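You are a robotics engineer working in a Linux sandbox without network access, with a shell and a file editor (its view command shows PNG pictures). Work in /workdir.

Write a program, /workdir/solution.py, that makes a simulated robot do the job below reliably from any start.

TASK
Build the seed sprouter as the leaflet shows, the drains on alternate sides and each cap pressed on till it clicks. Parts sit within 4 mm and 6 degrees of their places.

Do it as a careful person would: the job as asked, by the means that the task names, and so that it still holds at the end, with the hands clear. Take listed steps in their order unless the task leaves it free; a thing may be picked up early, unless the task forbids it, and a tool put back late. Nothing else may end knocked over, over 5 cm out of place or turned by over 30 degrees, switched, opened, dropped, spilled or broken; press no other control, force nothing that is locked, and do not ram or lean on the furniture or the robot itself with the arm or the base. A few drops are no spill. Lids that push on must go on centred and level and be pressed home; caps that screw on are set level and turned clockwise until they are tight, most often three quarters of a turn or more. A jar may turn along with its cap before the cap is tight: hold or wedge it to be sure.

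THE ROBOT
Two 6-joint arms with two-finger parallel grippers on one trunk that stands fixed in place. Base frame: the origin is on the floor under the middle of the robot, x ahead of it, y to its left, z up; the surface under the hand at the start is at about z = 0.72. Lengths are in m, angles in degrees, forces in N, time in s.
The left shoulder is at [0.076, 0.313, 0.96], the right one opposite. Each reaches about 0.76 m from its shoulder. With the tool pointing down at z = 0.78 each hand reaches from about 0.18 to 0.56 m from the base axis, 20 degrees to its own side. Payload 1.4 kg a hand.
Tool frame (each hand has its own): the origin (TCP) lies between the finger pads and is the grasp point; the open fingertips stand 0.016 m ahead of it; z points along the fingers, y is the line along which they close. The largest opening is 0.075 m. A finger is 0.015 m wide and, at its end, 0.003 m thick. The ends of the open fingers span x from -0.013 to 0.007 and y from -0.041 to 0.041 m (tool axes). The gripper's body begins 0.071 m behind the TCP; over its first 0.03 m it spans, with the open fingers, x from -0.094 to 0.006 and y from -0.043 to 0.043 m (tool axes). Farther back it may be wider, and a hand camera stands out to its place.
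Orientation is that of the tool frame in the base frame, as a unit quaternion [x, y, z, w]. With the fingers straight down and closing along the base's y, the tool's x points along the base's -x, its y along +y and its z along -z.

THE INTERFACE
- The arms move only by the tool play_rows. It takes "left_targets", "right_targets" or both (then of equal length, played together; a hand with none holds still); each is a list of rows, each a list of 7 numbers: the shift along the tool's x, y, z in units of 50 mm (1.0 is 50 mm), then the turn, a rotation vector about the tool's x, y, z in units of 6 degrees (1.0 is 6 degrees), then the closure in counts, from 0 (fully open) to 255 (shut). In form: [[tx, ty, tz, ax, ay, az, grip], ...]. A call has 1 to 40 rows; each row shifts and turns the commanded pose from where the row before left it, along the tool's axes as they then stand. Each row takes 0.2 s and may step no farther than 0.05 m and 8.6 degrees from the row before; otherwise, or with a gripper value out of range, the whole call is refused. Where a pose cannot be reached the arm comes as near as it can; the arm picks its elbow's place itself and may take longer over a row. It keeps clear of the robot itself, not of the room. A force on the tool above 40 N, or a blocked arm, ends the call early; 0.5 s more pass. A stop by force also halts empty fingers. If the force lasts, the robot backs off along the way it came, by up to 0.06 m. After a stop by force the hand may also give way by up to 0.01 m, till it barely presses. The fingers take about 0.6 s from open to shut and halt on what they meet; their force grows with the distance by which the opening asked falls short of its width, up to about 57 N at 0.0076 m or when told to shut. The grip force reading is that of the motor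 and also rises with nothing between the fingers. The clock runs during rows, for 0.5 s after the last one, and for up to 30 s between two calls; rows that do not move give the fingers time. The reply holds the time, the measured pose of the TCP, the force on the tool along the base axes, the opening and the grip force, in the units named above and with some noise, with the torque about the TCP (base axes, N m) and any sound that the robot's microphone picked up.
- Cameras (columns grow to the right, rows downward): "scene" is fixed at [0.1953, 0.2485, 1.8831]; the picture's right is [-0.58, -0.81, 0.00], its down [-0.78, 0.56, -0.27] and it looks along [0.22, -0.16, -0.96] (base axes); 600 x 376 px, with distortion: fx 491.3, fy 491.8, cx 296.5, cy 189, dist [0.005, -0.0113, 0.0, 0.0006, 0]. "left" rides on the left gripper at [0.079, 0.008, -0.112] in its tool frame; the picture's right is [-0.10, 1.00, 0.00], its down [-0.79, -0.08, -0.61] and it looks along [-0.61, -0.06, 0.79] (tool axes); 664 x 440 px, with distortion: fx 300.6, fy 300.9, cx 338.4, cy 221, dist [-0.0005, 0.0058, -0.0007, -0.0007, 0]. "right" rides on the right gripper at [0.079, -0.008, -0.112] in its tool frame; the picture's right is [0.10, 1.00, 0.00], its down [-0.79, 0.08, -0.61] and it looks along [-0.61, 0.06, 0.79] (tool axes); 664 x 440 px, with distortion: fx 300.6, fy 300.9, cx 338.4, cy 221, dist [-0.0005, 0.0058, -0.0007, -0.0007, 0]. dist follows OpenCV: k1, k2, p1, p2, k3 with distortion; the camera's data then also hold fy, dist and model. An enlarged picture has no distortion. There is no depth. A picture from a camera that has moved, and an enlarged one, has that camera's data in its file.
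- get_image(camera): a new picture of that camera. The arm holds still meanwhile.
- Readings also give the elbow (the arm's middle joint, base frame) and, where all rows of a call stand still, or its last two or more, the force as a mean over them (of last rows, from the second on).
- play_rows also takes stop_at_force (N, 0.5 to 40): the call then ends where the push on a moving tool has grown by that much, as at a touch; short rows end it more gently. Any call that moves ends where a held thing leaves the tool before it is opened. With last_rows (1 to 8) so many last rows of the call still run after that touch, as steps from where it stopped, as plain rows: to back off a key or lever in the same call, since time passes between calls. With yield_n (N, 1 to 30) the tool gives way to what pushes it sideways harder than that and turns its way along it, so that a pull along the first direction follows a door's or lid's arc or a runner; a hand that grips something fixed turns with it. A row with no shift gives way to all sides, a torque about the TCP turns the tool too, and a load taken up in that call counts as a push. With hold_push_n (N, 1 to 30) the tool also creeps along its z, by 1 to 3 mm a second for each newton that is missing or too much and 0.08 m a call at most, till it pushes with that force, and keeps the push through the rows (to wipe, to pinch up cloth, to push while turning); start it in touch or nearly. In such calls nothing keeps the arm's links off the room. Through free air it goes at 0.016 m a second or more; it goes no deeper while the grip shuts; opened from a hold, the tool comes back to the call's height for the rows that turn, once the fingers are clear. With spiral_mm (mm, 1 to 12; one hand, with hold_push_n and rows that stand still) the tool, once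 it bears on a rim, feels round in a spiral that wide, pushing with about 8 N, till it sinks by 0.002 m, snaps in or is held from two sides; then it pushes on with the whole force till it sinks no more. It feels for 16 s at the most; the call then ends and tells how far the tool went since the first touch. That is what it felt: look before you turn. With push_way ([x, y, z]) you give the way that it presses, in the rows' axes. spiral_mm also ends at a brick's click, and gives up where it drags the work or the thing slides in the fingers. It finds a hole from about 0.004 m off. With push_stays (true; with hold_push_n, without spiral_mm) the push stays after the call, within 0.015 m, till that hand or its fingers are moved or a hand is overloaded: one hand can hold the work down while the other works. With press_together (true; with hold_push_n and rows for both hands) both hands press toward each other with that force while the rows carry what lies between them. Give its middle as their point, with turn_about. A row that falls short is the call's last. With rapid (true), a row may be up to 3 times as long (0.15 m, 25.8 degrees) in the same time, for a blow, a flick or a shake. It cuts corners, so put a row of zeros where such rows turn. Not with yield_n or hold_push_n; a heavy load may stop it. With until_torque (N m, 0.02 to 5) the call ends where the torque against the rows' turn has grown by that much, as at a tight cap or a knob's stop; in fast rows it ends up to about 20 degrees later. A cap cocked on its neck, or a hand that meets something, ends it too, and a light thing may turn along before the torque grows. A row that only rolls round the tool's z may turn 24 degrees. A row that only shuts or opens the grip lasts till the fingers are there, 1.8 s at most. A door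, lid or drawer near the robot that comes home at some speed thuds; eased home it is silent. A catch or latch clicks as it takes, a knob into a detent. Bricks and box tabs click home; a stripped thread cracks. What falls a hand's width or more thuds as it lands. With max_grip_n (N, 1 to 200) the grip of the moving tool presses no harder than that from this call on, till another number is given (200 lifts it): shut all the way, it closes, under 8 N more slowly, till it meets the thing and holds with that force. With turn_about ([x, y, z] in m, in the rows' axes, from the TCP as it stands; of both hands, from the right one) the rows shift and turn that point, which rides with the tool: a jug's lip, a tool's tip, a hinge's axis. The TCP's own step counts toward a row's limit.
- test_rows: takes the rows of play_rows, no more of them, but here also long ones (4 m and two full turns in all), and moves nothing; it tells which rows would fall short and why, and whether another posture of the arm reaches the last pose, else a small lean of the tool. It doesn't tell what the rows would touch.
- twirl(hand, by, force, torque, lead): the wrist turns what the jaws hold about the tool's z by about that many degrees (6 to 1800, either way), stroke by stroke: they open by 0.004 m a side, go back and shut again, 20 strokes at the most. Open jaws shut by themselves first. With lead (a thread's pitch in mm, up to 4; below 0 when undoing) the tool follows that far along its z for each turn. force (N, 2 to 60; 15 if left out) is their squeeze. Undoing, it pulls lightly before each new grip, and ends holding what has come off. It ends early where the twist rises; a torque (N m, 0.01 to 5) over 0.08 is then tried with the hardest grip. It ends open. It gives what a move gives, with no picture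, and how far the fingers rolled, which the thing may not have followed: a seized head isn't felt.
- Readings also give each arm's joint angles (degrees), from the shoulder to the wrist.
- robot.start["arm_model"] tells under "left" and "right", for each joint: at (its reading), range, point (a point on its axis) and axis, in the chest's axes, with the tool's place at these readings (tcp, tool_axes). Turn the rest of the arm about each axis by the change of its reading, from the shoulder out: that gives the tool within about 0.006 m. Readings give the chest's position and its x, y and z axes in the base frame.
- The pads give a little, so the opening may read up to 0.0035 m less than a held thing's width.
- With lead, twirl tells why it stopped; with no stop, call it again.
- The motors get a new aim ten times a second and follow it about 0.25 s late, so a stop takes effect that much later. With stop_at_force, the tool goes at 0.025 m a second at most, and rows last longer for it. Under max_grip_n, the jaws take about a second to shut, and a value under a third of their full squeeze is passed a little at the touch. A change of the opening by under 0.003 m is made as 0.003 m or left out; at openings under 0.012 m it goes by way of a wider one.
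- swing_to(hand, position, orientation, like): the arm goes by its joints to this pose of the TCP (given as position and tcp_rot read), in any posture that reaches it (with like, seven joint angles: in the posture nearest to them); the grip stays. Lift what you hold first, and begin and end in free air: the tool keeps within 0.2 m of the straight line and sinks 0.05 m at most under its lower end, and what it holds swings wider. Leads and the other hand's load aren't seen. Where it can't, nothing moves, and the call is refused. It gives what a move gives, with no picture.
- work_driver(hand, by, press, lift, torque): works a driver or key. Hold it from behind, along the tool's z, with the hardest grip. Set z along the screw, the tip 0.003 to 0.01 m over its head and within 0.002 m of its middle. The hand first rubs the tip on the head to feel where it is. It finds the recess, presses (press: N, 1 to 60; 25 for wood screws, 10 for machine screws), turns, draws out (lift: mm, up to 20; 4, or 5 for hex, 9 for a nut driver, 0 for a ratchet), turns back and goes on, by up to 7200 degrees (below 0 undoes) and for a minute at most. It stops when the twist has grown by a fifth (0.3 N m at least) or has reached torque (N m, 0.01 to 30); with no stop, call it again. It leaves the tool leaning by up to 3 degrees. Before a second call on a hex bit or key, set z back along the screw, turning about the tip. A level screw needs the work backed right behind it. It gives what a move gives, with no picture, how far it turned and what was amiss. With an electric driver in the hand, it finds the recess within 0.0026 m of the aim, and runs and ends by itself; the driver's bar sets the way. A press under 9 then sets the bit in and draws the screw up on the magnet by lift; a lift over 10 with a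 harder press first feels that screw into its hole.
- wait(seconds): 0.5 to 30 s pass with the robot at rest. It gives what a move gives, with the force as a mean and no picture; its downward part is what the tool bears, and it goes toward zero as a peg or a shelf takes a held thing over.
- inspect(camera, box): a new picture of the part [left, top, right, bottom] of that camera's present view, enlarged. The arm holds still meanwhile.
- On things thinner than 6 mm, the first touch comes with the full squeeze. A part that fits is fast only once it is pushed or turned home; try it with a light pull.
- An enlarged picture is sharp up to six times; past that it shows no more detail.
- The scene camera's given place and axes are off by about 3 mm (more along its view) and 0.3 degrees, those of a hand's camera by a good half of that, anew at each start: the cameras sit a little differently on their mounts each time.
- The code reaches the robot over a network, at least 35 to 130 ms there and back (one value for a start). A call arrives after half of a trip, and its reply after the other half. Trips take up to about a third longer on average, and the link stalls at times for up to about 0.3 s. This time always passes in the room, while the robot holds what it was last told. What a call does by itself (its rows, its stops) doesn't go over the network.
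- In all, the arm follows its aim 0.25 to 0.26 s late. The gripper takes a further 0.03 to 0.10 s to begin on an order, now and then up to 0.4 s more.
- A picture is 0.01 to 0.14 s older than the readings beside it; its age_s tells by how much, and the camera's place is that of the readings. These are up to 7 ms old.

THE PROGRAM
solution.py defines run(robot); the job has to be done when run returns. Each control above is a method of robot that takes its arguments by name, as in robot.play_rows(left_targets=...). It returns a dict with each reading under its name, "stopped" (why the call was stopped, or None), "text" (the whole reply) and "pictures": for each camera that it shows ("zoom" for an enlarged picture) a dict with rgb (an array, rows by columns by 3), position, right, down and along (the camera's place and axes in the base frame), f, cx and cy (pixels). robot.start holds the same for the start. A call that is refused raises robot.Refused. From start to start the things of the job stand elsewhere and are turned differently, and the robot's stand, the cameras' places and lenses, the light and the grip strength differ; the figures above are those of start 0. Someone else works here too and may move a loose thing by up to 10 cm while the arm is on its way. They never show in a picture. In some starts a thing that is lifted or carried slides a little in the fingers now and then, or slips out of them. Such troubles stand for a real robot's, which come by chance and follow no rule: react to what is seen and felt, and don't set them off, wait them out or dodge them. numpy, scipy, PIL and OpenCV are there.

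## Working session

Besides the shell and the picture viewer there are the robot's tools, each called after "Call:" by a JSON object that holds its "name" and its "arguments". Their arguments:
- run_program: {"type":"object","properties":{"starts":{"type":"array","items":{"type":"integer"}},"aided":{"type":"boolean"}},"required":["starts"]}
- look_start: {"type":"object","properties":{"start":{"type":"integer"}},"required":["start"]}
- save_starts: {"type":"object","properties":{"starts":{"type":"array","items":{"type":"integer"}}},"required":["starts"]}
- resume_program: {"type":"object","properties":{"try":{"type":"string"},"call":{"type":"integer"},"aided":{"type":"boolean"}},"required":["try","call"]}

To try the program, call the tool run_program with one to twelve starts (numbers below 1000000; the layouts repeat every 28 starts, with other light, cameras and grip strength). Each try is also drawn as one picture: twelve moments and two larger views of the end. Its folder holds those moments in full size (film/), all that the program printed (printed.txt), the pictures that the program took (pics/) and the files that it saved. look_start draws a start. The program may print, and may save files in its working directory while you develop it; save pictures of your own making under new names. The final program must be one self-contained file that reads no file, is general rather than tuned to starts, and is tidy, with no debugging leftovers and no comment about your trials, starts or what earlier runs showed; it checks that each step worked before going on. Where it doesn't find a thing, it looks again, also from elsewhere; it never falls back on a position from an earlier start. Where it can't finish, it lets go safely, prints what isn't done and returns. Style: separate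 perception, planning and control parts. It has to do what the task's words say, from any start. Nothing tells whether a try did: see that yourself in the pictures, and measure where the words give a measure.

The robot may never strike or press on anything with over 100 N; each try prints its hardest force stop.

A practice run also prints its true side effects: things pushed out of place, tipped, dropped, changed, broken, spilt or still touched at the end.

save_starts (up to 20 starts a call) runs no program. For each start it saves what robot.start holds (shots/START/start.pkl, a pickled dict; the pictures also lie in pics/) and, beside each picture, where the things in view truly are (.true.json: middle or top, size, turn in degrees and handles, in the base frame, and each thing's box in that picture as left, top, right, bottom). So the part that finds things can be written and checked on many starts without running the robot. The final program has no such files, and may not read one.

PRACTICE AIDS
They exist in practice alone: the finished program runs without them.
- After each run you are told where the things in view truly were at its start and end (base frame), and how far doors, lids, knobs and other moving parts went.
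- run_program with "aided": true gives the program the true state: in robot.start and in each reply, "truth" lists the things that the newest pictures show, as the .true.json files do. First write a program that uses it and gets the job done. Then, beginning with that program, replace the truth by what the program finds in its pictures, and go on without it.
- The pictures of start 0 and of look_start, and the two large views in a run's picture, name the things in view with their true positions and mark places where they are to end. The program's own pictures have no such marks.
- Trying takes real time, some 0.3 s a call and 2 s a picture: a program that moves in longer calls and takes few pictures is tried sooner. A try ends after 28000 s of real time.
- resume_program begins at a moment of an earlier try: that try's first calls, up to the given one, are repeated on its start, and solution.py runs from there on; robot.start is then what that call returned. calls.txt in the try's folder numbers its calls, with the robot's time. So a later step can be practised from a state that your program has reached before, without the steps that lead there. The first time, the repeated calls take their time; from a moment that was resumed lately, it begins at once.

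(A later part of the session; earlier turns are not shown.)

```bash
cd /workdir/dev && PYTHONPATH=. python3 ../tmp/ed11.py && cd .. && ./build.sh && cd dev && timeout 550 python3 t4.py 0 3 5 8 2>&1 | tail -70
```

```text
2524 lines
0 seL1.3/0 diR1.5/20 siL1.7/0 seL1.2/10 diR1.5/20 siL1.7/0 seL2.3/30 diR1.9/20 siL2.2/20 R5.1/0:waL1.4/20 siL4.2/30 liR3.0/30 veL2.8/20 34s
3 seL1.8/10 diL2.6/38 siL1.7/10 seL2.5/30 diL3.0/45 siL1.7/10 R6.7/43:seL1.2/20 diR3.4/45 siL2.8/30 R5.0/0:waL1.3/10 siL4.3/0 liR3.5/45 veL3.5/30 45s
5 [drag lid r2.7/45] seL1.0/0 diR2.5/38 siL1.7/10 seL1.1/10 diR2.8/38 siL1.7/10 seL1.5/20 diR3.1/45 siL4.1/45 R4.9/0:waL1.3/10 siL5.2/49 liR4.2/55 veL3.6/30 35s
8 seL1.0/0 diR1.2/10 siL1.9/10 seL1.4/10 diR1.2/10 siL3.0/30 seL1.5/10 diR1.5/20 siL3.9/38 waR2.0/20 siL8.6/55 liR2.9/30 veL3.0/20 28s
```

```bash
cd /workdir && grep -n "PATIENCE\|def catches\|self.time" solution.py && wc -l solution.py
```

```text
996:        self.time = reply["time_s"]
1410:def catches(tools, opening, bodies):
2314:    PATIENCE = 2700.0
2434:            if not self.persist(lambda: self.attempt(shape, side), self.ATTEMPTS, self.PATIENCE):
2523 solution.py
```

Call:
{"name": "run_program", "arguments": {"starts": [56,57,58,59,60,61,62,63,64,65,66,67]}}

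```text
start 56: the program ran to its end; ended at 885 s after 780 calls; force stops 0; side effects: none; picture: runs/022_start56/film.png
truly, at the start (base frame, m): green seed tray middle [0.468, 0.275, 0.741], turned -12.0 degrees; white tray divider middle [0.423, -0.263, 0.739], turned -109.0 degrees; green seed tray middle [0.606, 0.548, 0.741], turned 59.0 degrees; white tray divider middle [0.41, -0.301, 0.739], turned -109.0 degrees; green seed tray middle [0.262, 0.524, 0.741], turned 140.0 degrees; white tray divider middle [0.397, -0.339, 0.739], turned -109.0 degrees; blue water tray middle [0.39, -0.117, 0.741], turned -80.0 degrees; sprouter lid middle [0.588, -0.196, 0.74], turned -88.0 degrees; red siphon cap middle [0.305, 0.185, 0.73], turned 46.0 degrees; red siphon cap middle [0.559, 0.149, 0.73], turned 59.0 degrees; red siphon cap middle [0.49, 0.438, 0.73], turned 102.0 degrees; red siphon cap middle [0.558, 0.054, 0.73], turned -55.0 degrees; yellow vent cap middle [0.6, 0.27, 0.728], turned 163.0 degrees; divider holder middle [0.41, -0.301, 0.728], turned -109.0 degrees; white drip dish middle [0.422, 0.05, 0.743], turned -90.0 degrees; froth sieve middle [0.397, -0.45, 0.734], turned -90.0 degrees
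truly, at the end (base frame, m): green seed tray middle [0.422, 0.05, 0.78], turned -90.0 degrees; white tray divider middle [0.422, 0.051, 0.816], turned -90.0 degrees; green seed tray middle [0.422, 0.05, 0.85], turned -90.0 degrees; white tray divider middle [0.422, 0.05, 0.781], turned -90.0 degrees; green seed tray middle [0.422, 0.05, 0.815], turned 90.0 degrees; white tray divider middle [0.422, 0.051, 0.851], turned -90.0 degrees; blue water tray middle [0.422, 0.051, 0.885], turned 90.0 degrees; sprouter lid middle [0.423, 0.05, 0.919], turned -90.0 degrees; red siphon cap middle [0.422, 0.017, 0.85], turned 29.0 degrees; red siphon cap middle [0.422, 0.084, 0.885], turned 20.0 degrees; yellow vent cap middle [0.423, 0.05, 0.938], turned 133.0 degrees; divider holder middle [0.41, -0.301, 0.728], turned -109.0 degrees; froth sieve middle [0.397, -0.45, 0.734], turned -90.0 degrees; feed hopper middle [0.517, -0.45, 0.741], turned -90.0 degrees; juicer lid middle [0.422, -0.582, 0.768], turned 90.0 degrees; white drip dish middle [0.422, 0.05, 0.743], turned -90.0 degrees
the divider does not sit right
The sprouter is built.

start 57: the program ran to its end; ended at 723 s after 654 calls; force stops 0; side effects: none; picture: runs/022_start57/film.png
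truly, at the start (base frame, m): green seed tray middle [0.34, 0.209, 0.741], turned -88.0 degrees; white tray divider middle [0.328, -0.254, 0.739], turned -96.0 degrees; green seed tray middle [0.427, 0.371, 0.741], turned -90.0 degrees; white tray divider middle [0.324, -0.293, 0.739], turned -96.0 degrees; green seed tray middle [0.322, 0.552, 0.741], turned 109.0 degrees; white tray divider middle [0.32, -0.333, 0.739], turned -96.0 degrees; blue water tray middle [0.375, -0.123, 0.741], turned -88.0 degrees; sprouter lid middle [0.693, -0.201, 0.74], turned -90.0 degrees; red siphon cap middle [0.657, 0.492, 0.73], turned -124.0 degrees; red siphon cap middle [0.6, 0.165, 0.73], turned -166.0 degrees; red siphon cap middle [0.231, 0.317, 0.73], turned 65.0 degrees; red siphon cap middle [0.543, 0.129, 0.73], turned -76.0 degrees; yellow vent cap middle [0.531, 0.412, 0.728], turned 95.0 degrees; white drip dish middle [0.422, 0.05, 0.743], turned -90.0 degrees; divider holder middle [0.324, -0.293, 0.728], turned -96.0 degrees; froth sieve middle [0.397, -0.45, 0.734], turned -90.0 degrees
truly, at the end (base frame, m): green seed tray middle [0.422, 0.05, 0.78], turned -90.0 degrees; white tray divider middle [0.423, 0.05, 0.816], turned -89.0 degrees; green seed tray middle [0.423, 0.05, 0.85], turned -89.0 degrees; white tray divider middle [0.423, 0.05, 0.781], turned -89.0 degrees; green seed tray middle [0.423, 0.05, 0.815], turned 91.0 degrees; white tray divider middle [0.424, 0.05, 0.851], turned -89.0 degrees; blue water tray middle [0.422, 0.051, 0.885], turned 91.0 degrees; sprouter lid middle [0.422, 0.05, 0.919], turned -89.0 degrees; red siphon cap middle [0.423, 0.017, 0.85], turned 165.0 degrees; red siphon cap middle [0.422, 0.083, 0.815],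 turned -75.0 degrees; yellow vent cap middle [0.422, 0.05, 0.938], turned 50.0 degrees; divider holder middle [0.324, -0.293, 0.728], turned -96.0 degrees; froth sieve middle [0.397, -0.45, 0.734], turned -90.0 degrees; feed hopper middle [0.517, -0.45, 0.741], turned -90.0 degrees; juicer lid middle [0.422, -0.582, 0.768], turned 90.0 degrees; white drip dish middle [0.422, 0.05, 0.743], turned -90.0 degrees
The sprouter is built.

start 58: the program ran to its end; ended at 768 s after 650 calls; force stops 0; side effects: none; picture: runs/022_start58/film.png
truly, at the start (base frame, m): green seed tray middle [0.524, 0.18, 0.741], turned 178.0 degrees; white tray divider middle [0.501, -0.272, 0.739], turned -81.0 degrees; green seed tray middle [0.331, 0.285, 0.741], turned -57.0 degrees; white tray divider middle [0.507, -0.311, 0.739], turned -81.0 degrees; green seed tray middle [0.414, 0.521, 0.741], turned -71.0 degrees; white tray divider middle [0.514, -0.351, 0.739], turned -81.0 degrees; blue water tray middle [0.57, -0.062, 0.741], turned 1.0 degrees; sprouter lid middle [0.319, -0.184, 0.74], turned 155.0 degrees; red siphon cap middle [0.521, 0.401, 0.73], turned 29.0 degrees; red siphon cap middle [0.469, 0.314, 0.73], turned 118.0 degrees; red siphon cap middle [0.494, 0.356, 0.73], turned 17.0 degrees; red siphon cap middle [0.645, 0.205, 0.73], turned -82.0 degrees; yellow vent cap middle [0.672, 0.369, 0.728], turned 132.0 degrees; white drip dish middle [0.422, 0.0, 0.743], turned -90.0 degrees; divider holder middle [0.507, -0.311, 0.728], turned -81.0 degrees
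truly, at the end (base frame, m): green seed tray middle [0.423, -0.001, 0.815], turned 90.0 degrees; white tray divider middle [0.423, 0.0, 0.781], turned -90.0 degrees; green seed tray middle [0.423, -0.001, 0.78], turned -90.0 degrees; white tray divider middle [0.424, -0.001, 0.816], turned -90.0 degrees; green seed tray middle [0.424, -0.001, 0.85], turned -90.0 degrees; white tray divider middle [0.424, -0.001, 0.851], turned -90.0 degrees; blue water tray middle [0.423, -0.001, 0.885], turned 90.0 degrees; sprouter lid middle [0.422, 0.0, 0.919], turned -180.0 degrees; red siphon cap middle [0.423, 0.032, 0.885], turned -155.0 degrees; yellow vent cap middle [0.422, 0.0, 0.938], turned 72.0 degrees; froth sieve middle [0.397, -0.5, 0.734], turned -90.0 degrees; divider holder middle [0.507, -0.311, 0.728], turned -81.0 degrees; feed hopper middle [0.517, -0.5, 0.741], turned -90.0 degrees; juicer lid middle [0.422, -0.632, 0.768], turned 90.0 degrees; white drip dish middle [0.422, 0.0, 0.743], turned -90.0 degrees
The sprouter is built.

start 59: the program ran to its end; ended at 839 s after 723 calls; force stops 0; side effects: none; picture: runs/022_start59/film.png
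truly, at the start (base frame, m): green seed tray middle [0.641, 0.058, 0.741], turned -169.0 degrees; white tray divider middle [0.435, -0.195, 0.739], turned -123.0 degrees; green seed tray middle [0.5, 0.377, 0.741], turned 60.0 degrees; white tray divider middle [0.414, -0.229, 0.739], turned -123.0 degrees; green seed tray middle [0.601, 0.564, 0.741], turned -110.0 degrees; white tray divider middle [0.392, -0.262, 0.739], turned -123.0 degrees; blue water tray middle [0.456, -0.056, 0.741], turned -95.0 degrees; sprouter lid middle [0.594, -0.233, 0.74], turned -92.0 degrees; red siphon cap middle [0.516, 0.23, 0.73], turned 78.0 degrees; red siphon cap middle [0.627, 0.424, 0.73], turned 5.0 degrees; red siphon cap middle [0.565, 0.203, 0.73], turned -65.0 degrees; red siphon cap middle [0.256, 0.161, 0.73], turned -61.0 degrees; yellow vent cap middle [0.645, 0.294, 0.728], turned 78.0 degrees; divider holder middle [0.414, -0.229, 0.728], turned -123.0 degrees; white drip dish middle [0.472, 0.1, 0.743], turned -90.0 degrees; froth sieve middle [0.447, -0.4, 0.734], turned -90.0 degrees
truly, at the end (base frame, m): green seed tray middle [0.473, 0.1, 0.85], turned -90.0 degrees; white tray divider middle [0.474, 0.099, 0.816], turned -90.0 degrees; green seed tray middle [0.473, 0.099, 0.78], turned -90.0 degrees; white tray divider middle [0.474, 0.099, 0.851], turned -91.0 degrees; green seed tray middle [0.473, 0.099, 0.815], turned 90.0 degrees; white tray divider middle [0.474, 0.099, 0.781], turned -90.0 degrees; blue water tray middle [0.472, 0.1, 0.885], turned 89.0 degrees; sprouter lid middle [0.473, 0.099, 0.919], turned -91.0 degrees; red siphon cap middle [0.473, 0.133, 0.885], turned 27.0 degrees; yellow vent cap middle [0.473, 0.099, 0.938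], turned 48.0 degrees; froth sieve middle [0.447, -0.4, 0.734], turned -90.0 degrees; divider holder middle [0.414, -0.228, 0.728], turned -122.0 degrees; juicer lid middle [0.472, -0.532, 0.768], turned 90.0 degrees; feed hopper middle [0.567, -0.4, 0.741], turned -90.0 degrees; white drip dish middle [0.472, 0.1, 0.743], turned -90.0 degrees; grey pulp cup middle [0.452, -0.665, 0.767], turned -90.0 degrees
The sprouter is built.

start 60: the program ran to its end; ended at 804 s after 740 calls; force stops 0; side effects: none; picture: runs/022_start60/film.png
truly, at the start (base frame, m): green seed tray middle [0.254, 0.091, 0.741], turned 12.0 degrees; white tray divider middle [0.33, -0.352, 0.739], turned -121.0 degrees; green seed tray middle [0.358, 0.318, 0.741], turned -96.0 degrees; white tray divider middle [0.31, -0.386, 0.739], turned -121.0 degrees; green seed tray middle [0.415, 0.487, 0.741], turned -72.0 degrees; white tray divider middle [0.289, -0.421, 0.739], turned -121.0 degrees; blue water tray middle [0.422, -0.215, 0.741], turned -90.0 degrees; sprouter lid middle [0.603, -0.191, 0.74], turned 91.0 degrees; red siphon cap middle [0.489, 0.262, 0.73], turned 176.0 degrees; red siphon cap middle [0.568, 0.167, 0.73], turned -39.0 degrees; red siphon cap middle [0.425, 0.056, 0.73], turned -55.0 degrees; red siphon cap middle [0.487, 0.154, 0.73], turned -40.0 degrees; yellow vent cap middle [0.586, 0.055, 0.728], turned 91.0 degrees; white drip dish middle [0.422, -0.05, 0.743], turned -90.0 degrees; divider holder middle [0.31, -0.386, 0.728], turned -121.0 degrees; froth sieve middle [0.397, -0.55, 0.734], turned -90.0 degrees
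truly, at the end (base frame, m): green seed tray middle [0.422, -0.05, 0.815], turned 91.0 degrees; white tray divider middle [0.422, -0.05, 0.781], turned -90.0 degrees; green seed tray middle [0.422, -0.05, 0.78], turned -89.0 degrees; white tray divider middle [0.421, -0.05, 0.816], turned -89.0 degrees; green seed tray middle [0.422, -0.05, 0.85], turned -89.0 degrees; white tray divider middle [0.422, -0.05, 0.851], turned -89.0 degrees; blue water tray middle [0.423, -0.05, 0.885], turned 91.0 degrees; sprouter lid middle [0.423, -0.05, 0.919], turned 91.0 degrees; red siphon cap middle [0.422, -0.017, 0.885], turned -129.0 degrees; red siphon cap middle [0.423, -0.083, 0.78], turned -70.0 degrees; red siphon cap middle [0.421, -0.017, 0.815], turned -100.0 degrees; yellow vent cap middle [0.423, -0.05, 0.938], turned 61.0 degrees; divider holder middle [0.31, -0.388, 0.728], turned -122.0 degrees; froth sieve middle [0.397, -0.55, 0.734], turned -90.0 degrees; feed hopper middle [0.517, -0.55, 0.741], turned -90.0 degrees; white drip dish middle [0.422, -0.05, 0.743], turned -90.0 degrees
the siphon cap does not line up
the divider does not sit right
The sprouter is built.

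start 61: the program ran to its end; ended at 852 s after 714 calls; force stops 0; side effects: none; picture: runs/022_start61/film.png
truly, at the start (base frame, m): green seed tray middle [0.453, 0.259, 0.741], turned -89.0 degrees; white tray divider middle [0.44, -0.227, 0.739], turned -94.0 degrees; green seed tray middle [0.34, 0.449, 0.741], turned 97.0 degrees; white tray divider middle [0.437, -0.267, 0.739], turned -94.0 degrees; green seed tray middle [0.333, 0.618, 0.741], turned -11.0 degrees; white tray divider middle [0.434, -0.307, 0.739], turned -94.0 degrees; blue water tray middle [0.432, -0.068, 0.741], turned -93.0 degrees; sprouter lid middle [0.793, -0.199, 0.74], turned -21.0 degrees; red siphon cap middle [0.694, 0.508, 0.73], turned 6.0 degrees; red siphon cap middle [0.465, 0.489, 0.73], turned 83.0 degrees; red siphon cap middle [0.467, 0.435, 0.73], turned 23.0 degrees; red siphon cap middle [0.685, 0.47, 0.73], turned -107.0 degrees; yellow vent cap middle [0.615, 0.177, 0.728], turned -56.0 degrees; white drip dish middle [0.472, 0.1, 0.743], turned -90.0 degrees; divider holder middle [0.437, -0.267, 0.728], turned -94.0 degrees; froth sieve middle [0.447, -0.4, 0.734], turned -90.0 degrees
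truly, at the end (base frame, m): green seed tray middle [0.473, 0.1, 0.78], turned -90.0 degrees; green seed tray middle [0.473, 0.1, 0.815], turned 90.0 degrees; green seed tray middle [0.472, 0.101, 0.85], turned -90.0 degrees; blue water tray middle [0.472, 0.101, 0.885], turned 90.0 degrees; sprouter lid middle [0.473, 0.1, 0.919], turned 0.0 degrees; red siphon cap middle [0.472, 0.134, 0.885], turned -8.0 degrees; red siphon cap middle [0.473, 0.133, 0.815], turned -22.0 degrees; red siphon cap middle [0.473, 0.067, 0.78], turned -81.0 degrees; yellow vent cap middle [0.473, 0.1, 0.938], turned -42.0 degrees; froth sieve middle [0.447, -0.4, 0.734], turned -90.0 degrees; divider holder middle [0.437, -0.267, 0.728], turned -94.0 degrees; juicer lid middle [0.472, -0.532, 0.768], turned 90.0 degrees; feed hopper middle [0.567, -0.4, 0.741], turned -90.0 degrees; white drip dish middle [0.472, 0.1, 0.743], turned -90.0 degrees; grey pulp cup middle [0.452, -0.665, 0.767], turned -90.0 degrees
the divider does not sit right
The sprouter is built.

start 62: the program ran to its end; ended at 808 s after 724 calls; force stops 0; side effects: none; picture: runs/022_start62/film.png
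truly, at the start (base frame, m): green seed tray middle [0.251, 0.119, 0.741], turned -122.0 degrees; white tray divider middle [0.492, -0.269, 0.739], turned -63.0 degrees; green seed tray middle [0.435, 0.336, 0.741], turned 47.0 degrees; white tray divider middle [0.51, -0.305, 0.739], turned -63.0 degrees; green seed tray middle [0.403, 0.521, 0.741], turned -7.0 degrees; white tray divider middle [0.529, -0.34, 0.739], turned -63.0 degrees; blue water tray middle [0.415, -0.146, 0.741], turned -90.0 degrees; sprouter lid middle [0.582, -0.03, 0.74], turned -10.0 degrees; red siphon cap middle [0.571, 0.588, 0.73], turned 136.0 degrees; red siphon cap middle [0.712, 0.334, 0.73], turned -105.0 degrees; red siphon cap middle [0.538, 0.076, 0.73], turned 176.0 degrees; red siphon cap middle [0.554, 0.477, 0.73], turned 85.0 degrees; yellow vent cap middle [0.55, 0.188, 0.728], turned 119.0 degrees; white drip dish middle [0.422, 0.0, 0.743], turned -90.0 degrees; divider holder middle [0.51, -0.305, 0.728], turned -63.0 degrees
truly, at the end (base frame, m): green seed tray middle [0.423, 0.0, 0.78], turned -90.0 degrees; green seed tray middle [0.424, 0.0, 0.815], turned 90.0 degrees; green seed tray middle [0.423, 0.001, 0.85], turned -90.0 degrees; white tray divider middle [0.424, 0.001, 0.851], turned -90.0 degrees; blue water tray middle [0.423, 0.001, 0.885], turned 90.0 degrees; sprouter lid middle [0.423, 0.0, 0.919], turned 0.0 degrees; red siphon cap middle [0.423, -0.032, 0.85], turned 165.0 degrees; yellow vent cap middle [0.423, 0.0, 0.938], turned 89.0 degrees; froth sieve middle [0.397, -0.5, 0.734], turned -90.0 degrees; divider holder middle [0.511, -0.307, 0.728], turned -62.0 degrees; feed hopper middle [0.517, -0.5, 0.741], turned -90.0 degrees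; juicer lid middle [0.422, -0.632, 0.768], turned 90.0 degrees; white drip dish middle [0.422, 0.0, 0.743], turned -90.0 degrees
the siphon cap is not where it was
The sprouter is built.

start 63: the program ran to its end; ended at 895 s after 771 calls; force stops 0; side effects: none; picture: runs/022_start63/film.png
truly, at the start (base frame, m): green seed tray middle [0.434, 0.28, 0.741], turned -10.0 degrees; white tray divider middle [0.476, -0.194, 0.739], turned -89.0 degrees; green seed tray middle [0.497, 0.446, 0.741], turned -1.0 degrees; white tray divider middle [0.476, -0.234, 0.739], turned -89.0 degrees; green seed tray middle [0.412, 0.629, 0.741], turned -130.0 degrees; white tray divider middle [0.477, -0.274, 0.739], turned -89.0 degrees; blue water tray middle [0.434, -0.074, 0.741], turned -84.0 degrees; sprouter lid middle [0.734, -0.194, 0.74], turned -60.0 degrees; red siphon cap middle [0.598, 0.36, 0.73], turned -17.0 degrees; red siphon cap middle [0.648, 0.147, 0.73], turned -9.0 degrees; red siphon cap middle [0.582, 0.24, 0.73], turned 113.0 degrees; red siphon cap middle [0.54, 0.249, 0.73], turned -127.0 degrees; yellow vent cap middle [0.711, 0.417, 0.728], turned 161.0 degrees; white drip dish middle [0.472, 0.1, 0.743], turned -90.0 degrees; divider holder middle [0.476, -0.234, 0.728], turned -89.0 degrees
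truly, at the end (base frame, m): green seed tray middle [0.474, 0.099, 0.85], turned -90.0 degrees; white tray divider middle [0.474, 0.1, 0.851], turned -90.0 degrees; green seed tray middle [0.473, 0.1, 0.78], turned -90.0 degrees; white tray divider middle [0.474, 0.1, 0.816], turned -90.0 degrees; green seed tray middle [0.474, 0.1, 0.815], turned 90.0 degrees; white tray divider middle [0.474, 0.101, 0.781], turned -90.0 degrees; blue water tray middle [0.474, 0.1, 0.885], turned 90.0 degrees; sprouter lid middle [0.473, 0.1, 0.919], turned 0.0 degrees; red siphon cap middle [0.474, 0.133, 0.885], turned 37.0 degrees; red siphon cap middle [0.474, 0.133, 0.815], turned 112.0 degrees; yellow vent cap middle [0.473, 0.1, 0.938], turned 116.0 degrees; froth sieve middle [0.447, -0.4, 0.734], turned -90.0 degrees; divider holder middle [0.477, -0.236, 0.728], turned -89.0 degrees; juicer lid middle [0.472, -0.532, 0.768], turned 90.0 degrees; feed hopper middle [0.567, -0.4, 0.741], turned -90.0 degrees; white drip dish middle [0.472, 0.1, 0.743], turned -90.0 degrees
the divider does not line up
the divider does not line up
The sprouter is built.

start 64: the program ran to its end; ended at 838 s after 729 calls; force stops 0; side effects: none; picture: runs/022_start64/film.png
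truly, at the start (base frame, m): green seed tray middle [0.432, 0.176, 0.741], turned -175.0 degrees; white tray divider middle [0.342, -0.242, 0.739], turned -111.0 degrees; green seed tray middle [0.408, 0.332, 0.741], turned -87.0 degrees; white tray divider middle [0.327, -0.279, 0.739], turned -111.0 degrees; green seed tray middle [0.341, 0.508, 0.741], turned 38.0 degrees; white tray divider middle [0.313, -0.316, 0.739], turned -111.0 degrees; blue water tray middle [0.494, -0.177, 0.741], turned 177.0 degrees; sprouter lid middle [0.613, -0.356, 0.74], turned 166.0 degrees; red siphon cap middle [0.542, 0.327, 0.73], turned -175.0 degrees; red siphon cap middle [0.599, 0.108, 0.73], turned 141.0 degrees; red siphon cap middle [0.598, 0.411, 0.73], turned -74.0 degrees; yellow vent cap middle [0.53, 0.377, 0.728], turned 44.0 degrees; white drip dish middle [0.422, 0.0, 0.743], turned -90.0 degrees; divider holder middle [0.327, -0.279, 0.728], turned -111.0 degrees
truly, at the end (base frame, m): green seed tray middle [0.423, -0.001, 0.815], turned 90.0 degrees; white tray divider middle [0.423, 0.0, 0.851], turned -90.0 degrees; green seed tray middle [0.422, -0.001, 0.78], turned -90.0 degrees; green seed tray middle [0.422, 0.0, 0.85], turned -90.0 degrees; blue water tray middle [0.422, 0.0, 0.885], turned 90.0 degrees; sprouter lid middle [0.422, 0.0, 0.919], turned 180.0 degrees; red siphon cap middle [0.422, 0.033, 0.885], turned 166.0 degrees; yellow vent cap middle [0.422, 0.0, 0.938], turned -16.0 degrees; divider holder middle [0.327, -0.28, 0.728], turned -112.0 degrees; froth sieve middle [0.397, -0.5, 0.734], turned -90.0 degrees; feed hopper middle [0.517, -0.5, 0.741], turned -90.0 degrees; juicer lid middle [0.422, -0.632, 0.768], turned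 90.0 degrees; white drip dish middle [0.422, 0.0, 0.743], turned -90.0 degrees
the siphon cap does not line up
the lid has been moved
The sprouter is built.

start 65: the program ran to its end; ended at 883 s after 734 calls; force stops 0; side effects: none; picture: runs/022_start65/film.png
truly, at the start (base frame, m): green seed tray middle [0.529, 0.133, 0.741], turned -90.0 degrees; white tray divider middle [0.408, -0.363, 0.739], turned -71.0 degrees; green seed tray middle [0.531, 0.32, 0.741], turned -10.0 degrees; white tray divider middle [0.421, -0.401, 0.739], turned -71.0 degrees; green seed tray middle [0.231, 0.406, 0.741], turned -29.0 degrees; white tray divider middle [0.433, -0.439, 0.739], turned -71.0 degrees; blue water tray middle [0.377, -0.213, 0.741], turned -107.0 degrees; sprouter lid middle [0.599, -0.37, 0.74], turned -105.0 degrees; red siphon cap middle [0.493, 0.477, 0.73], turned -55.0 degrees; red siphon cap middle [0.301, 0.179, 0.73], turned -60.0 degrees; red siphon cap middle [0.622, -0.024, 0.73], turned 25.0 degrees; red siphon cap middle [0.399, 0.235, 0.73], turned -108.0 degrees; yellow vent cap middle [0.654, 0.389, 0.728], turned -83.0 degrees; white drip dish middle [0.422, -0.05, 0.743], turned -90.0 degrees; divider holder middle [0.421, -0.401, 0.728], turned -71.0 degrees
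truly, at the end (base frame, m): green seed tray middle [0.422, -0.051, 0.78], turned -89.0 degrees; green seed tray middle [0.422, -0.051, 0.815], turned 90.0 degrees; green seed tray middle [0.421, -0.05, 0.85], turned -89.0 degrees; blue water tray middle [0.422, -0.051, 0.885], turned 91.0 degrees; sprouter lid middle [0.422, -0.05, 0.919], turned -90.0 degrees; red siphon cap middle [0.422, -0.018, 0.885], turned 156.0 degrees; red siphon cap middle [0.421, -0.018, 0.815], turned -75.0 degrees; red siphon cap middle [0.422, -0.083, 0.85], turned -6.0 degrees; yellow vent cap middle [0.422, -0.05, 0.938], turned -143.0 degrees; divider holder middle [0.42, -0.401, 0.728], turned -72.0 degrees; froth sieve middle [0.397, -0.55, 0.734], turned -90.0 degrees; feed hopper middle [0.517, -0.55, 0.741], turned -90.0 degrees; white drip dish middle [0.422, -0.051, 0.743], turned -89.0 degrees; juicer lid middle [0.422, -0.682, 0.768], turned 90.0 degrees
the divider does not sit right
the divider cannot be made out
the divider cannot be made out
The sprouter is built.

start 66: the program ran to its end; ended at 874 s after 711 calls; force stops 0; side effects: none; picture: runs/022_start66/film.png
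truly, at the start (base frame, m): green seed tray middle [0.44, 0.16, 0.741], turned -84.0 degrees; white tray divider middle [0.352, -0.358, 0.739], turned -112.0 degrees; green seed tray middle [0.603, 0.35, 0.741], turned 51.0 degrees; white tray divider middle [0.337, -0.395, 0.739], turned -112.0 degrees; green seed tray middle [0.304, 0.418, 0.741], turned 129.0 degrees; white tray divider middle [0.322, -0.432, 0.739], turned -112.0 degrees; blue water tray middle [0.633, -0.37, 0.741], turned -73.0 degrees; sprouter lid middle [0.59, -0.122, 0.74], turned -21.0 degrees; red siphon cap middle [0.654, 0.184, 0.73], turned 163.0 degrees; red siphon cap middle [0.299, -0.072, 0.73], turned -19.0 degrees; red siphon cap middle [0.481, 0.049, 0.73], turned -21.0 degrees; red siphon cap middle [0.225, -0.022, 0.73], turned -69.0 degrees; yellow vent cap middle [0.576, 0.098, 0.728], turned -112.0 degrees; divider holder middle [0.337, -0.395, 0.728], turned -112.0 degrees; white drip dish middle [0.422, -0.05, 0.743], turned -90.0 degrees; froth sieve middle [0.397, -0.55, 0.734], turned -90.0 degrees
truly, at the end (base frame, m): green seed tray middle [0.423, -0.05, 0.78], turned -90.0 degrees; green seed tray middle [0.422, -0.05, 0.85], turned -90.0 degrees; green seed tray middle [0.423, -0.05, 0.815], turned 90.0 degrees; blue water tray middle [0.422, -0.049, 0.885], turned 90.0 degrees; sprouter lid middle [0.422, -0.049, 0.919], turned 1.0 degrees; red siphon cap middle [0.423, -0.017, 0.815], turned -35.0 degrees; yellow vent cap middle [0.422, -0.049, 0.938], turned -141.0 degrees; divider holder middle [0.337, -0.396, 0.728], turned -112.0 degrees; froth sieve middle [0.397, -0.55, 0.734], turned -90.0 degrees; feed hopper middle [0.517, -0.55, 0.741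], turned -90.0 degrees; white drip dish middle [0.422, -0.05, 0.743], turned -90.0 degrees; juicer lid middle [0.422, -0.682, 0.768], turned 90.0 degrees
the left arm was stopped: stopped in row 7 (left hand): the held thing left the tool; the commanded pose is now the measured one
the siphon cap is not where it was
The sprouter is built.

start 67: the program ran to its end; ended at 761 s after 637 calls; force stops 0; side effects: none; picture: runs/022_start67/film.png
truly, at the start (base frame, m): green seed tray middle [0.269, 0.142, 0.741], turned -91.0 degrees; white tray divider middle [0.394, -0.266, 0.739], turned -118.0 degrees; green seed tray middle [0.372, 0.33, 0.741], turned -168.0 degrees; white tray divider middle [0.376, -0.301, 0.739], turned -118.0 degrees; green seed tray middle [0.416, 0.563, 0.741], turned 159.0 degrees; white tray divider middle [0.357, -0.336, 0.739], turned -118.0 degrees; blue water tray middle [0.374, -0.12, 0.741], turned 178.0 degrees; sprouter lid middle [0.628, -0.217, 0.74], turned 0.0 degrees; red siphon cap middle [0.661, 0.248, 0.73], turned -54.0 degrees; red siphon cap middle [0.505, 0.436, 0.73], turned -143.0 degrees; red siphon cap middle [0.545, 0.142, 0.73], turned 151.0 degrees; red siphon cap middle [0.588, 0.4, 0.73], turned -123.0 degrees; yellow vent cap middle [0.538, 0.389, 0.728], turned 87.0 degrees; white drip dish middle [0.422, 0.05, 0.743], turned -90.0 degrees; divider holder middle [0.376, -0.301, 0.728], turned -118.0 degrees
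truly, at the end (base frame, m): green seed tray middle [0.423, 0.05, 0.78], turned -90.0 degrees; white tray divider middle [0.423, 0.05, 0.851], turned -90.0 degrees; green seed tray middle [0.423, 0.05, 0.815], turned 90.0 degrees; white tray divider middle [0.424, 0.05, 0.816], turned -90.0 degrees; green seed tray middle [0.423, 0.05, 0.85], turned -90.0 degrees; white tray divider middle [0.422, 0.05, 0.781], turned -90.0 degrees; blue water tray middle [0.423, 0.051, 0.885], turned 90.0 degrees; sprouter lid middle [0.422, 0.051, 0.919], turned -1.0 degrees; red siphon cap middle [0.423, 0.084, 0.885], turned -53.0 degrees; red siphon cap middle [0.422, 0.017, 0.78], turned 106.0 degrees; yellow vent cap middle [0.422, 0.051, 0.938], turned 41.0 degrees; divider holder middle [0.376, -0.302, 0.728], turned -117.0 degrees; froth sieve middle [0.397, -0.45, 0.734], turned -90.0 degrees; feed hopper middle [0.517, -0.45, 0.741], turned -90.0 degrees; juicer lid middle [0.422, -0.582, 0.768], turned 90.0 degrees; white drip dish middle [0.422, 0.05, 0.743], turned -90.0 degrees
The sprouter is built.
```

```bash
cd /workdir; cat tr.sh ov.sh; for s in 56 60 61 65 63 64; do echo == $s; grep -n "MISHAP" runs/022_start$s/trace.txt; done
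```

```text
#!/bin/bash
# tr.sh run [from to]: trace; without a range only the headlines
f=/workdir/runs/$1/trace.txt
if [ -z "$2" ]; then grep -E "TAKE|DRAG|PLUMB|DONE|MISHAP|PRESSED|lowered|END|jaws|Error|TEXT|lookout none|SURVEY|Trace" $f | cut -c1-170
else awk -v a=$2 -v b=$3 '$1>=a && $1<=b' $f | sed 's/  */ /g' | cut -c1-190; fi
#!/bin/bash
# overview of a run's trace after the survey
awk '/SURVEY/{f=1} f' runs/$1/trace.txt | grep -E '^ *[0-9]+ +[0-9.]+ [A-Z]' | grep -v SURVEY | awk -v a=${2:-0} -v b=${3:-99999} '$1>=a && $1<=b' | cut -c1-150
== 56
364: 153  151.1 MISHAP the divider does not sit right
== 60
429: 207  206.8 MISHAP the siphon cap does not line up
1028: 447  471.7 MISHAP the divider does not sit right
== 61
702: 296  327.8 MISHAP the divider does not sit right
== 65
671: 291  329.1 MISHAP the divider does not sit right
699: 300  342.7 MISHAP the divider cannot be made out
728: 311  358.2 MISHAP the divider cannot be made out
== 63
741: 298  335.4 MISHAP the divider does not line up
846: 326  367.5 MISHAP the divider does not line up
== 64
426: 206  216.1 MISHAP the siphon cap does not line up
1276: 558  627.8 MISHAP the lid has been moved
```

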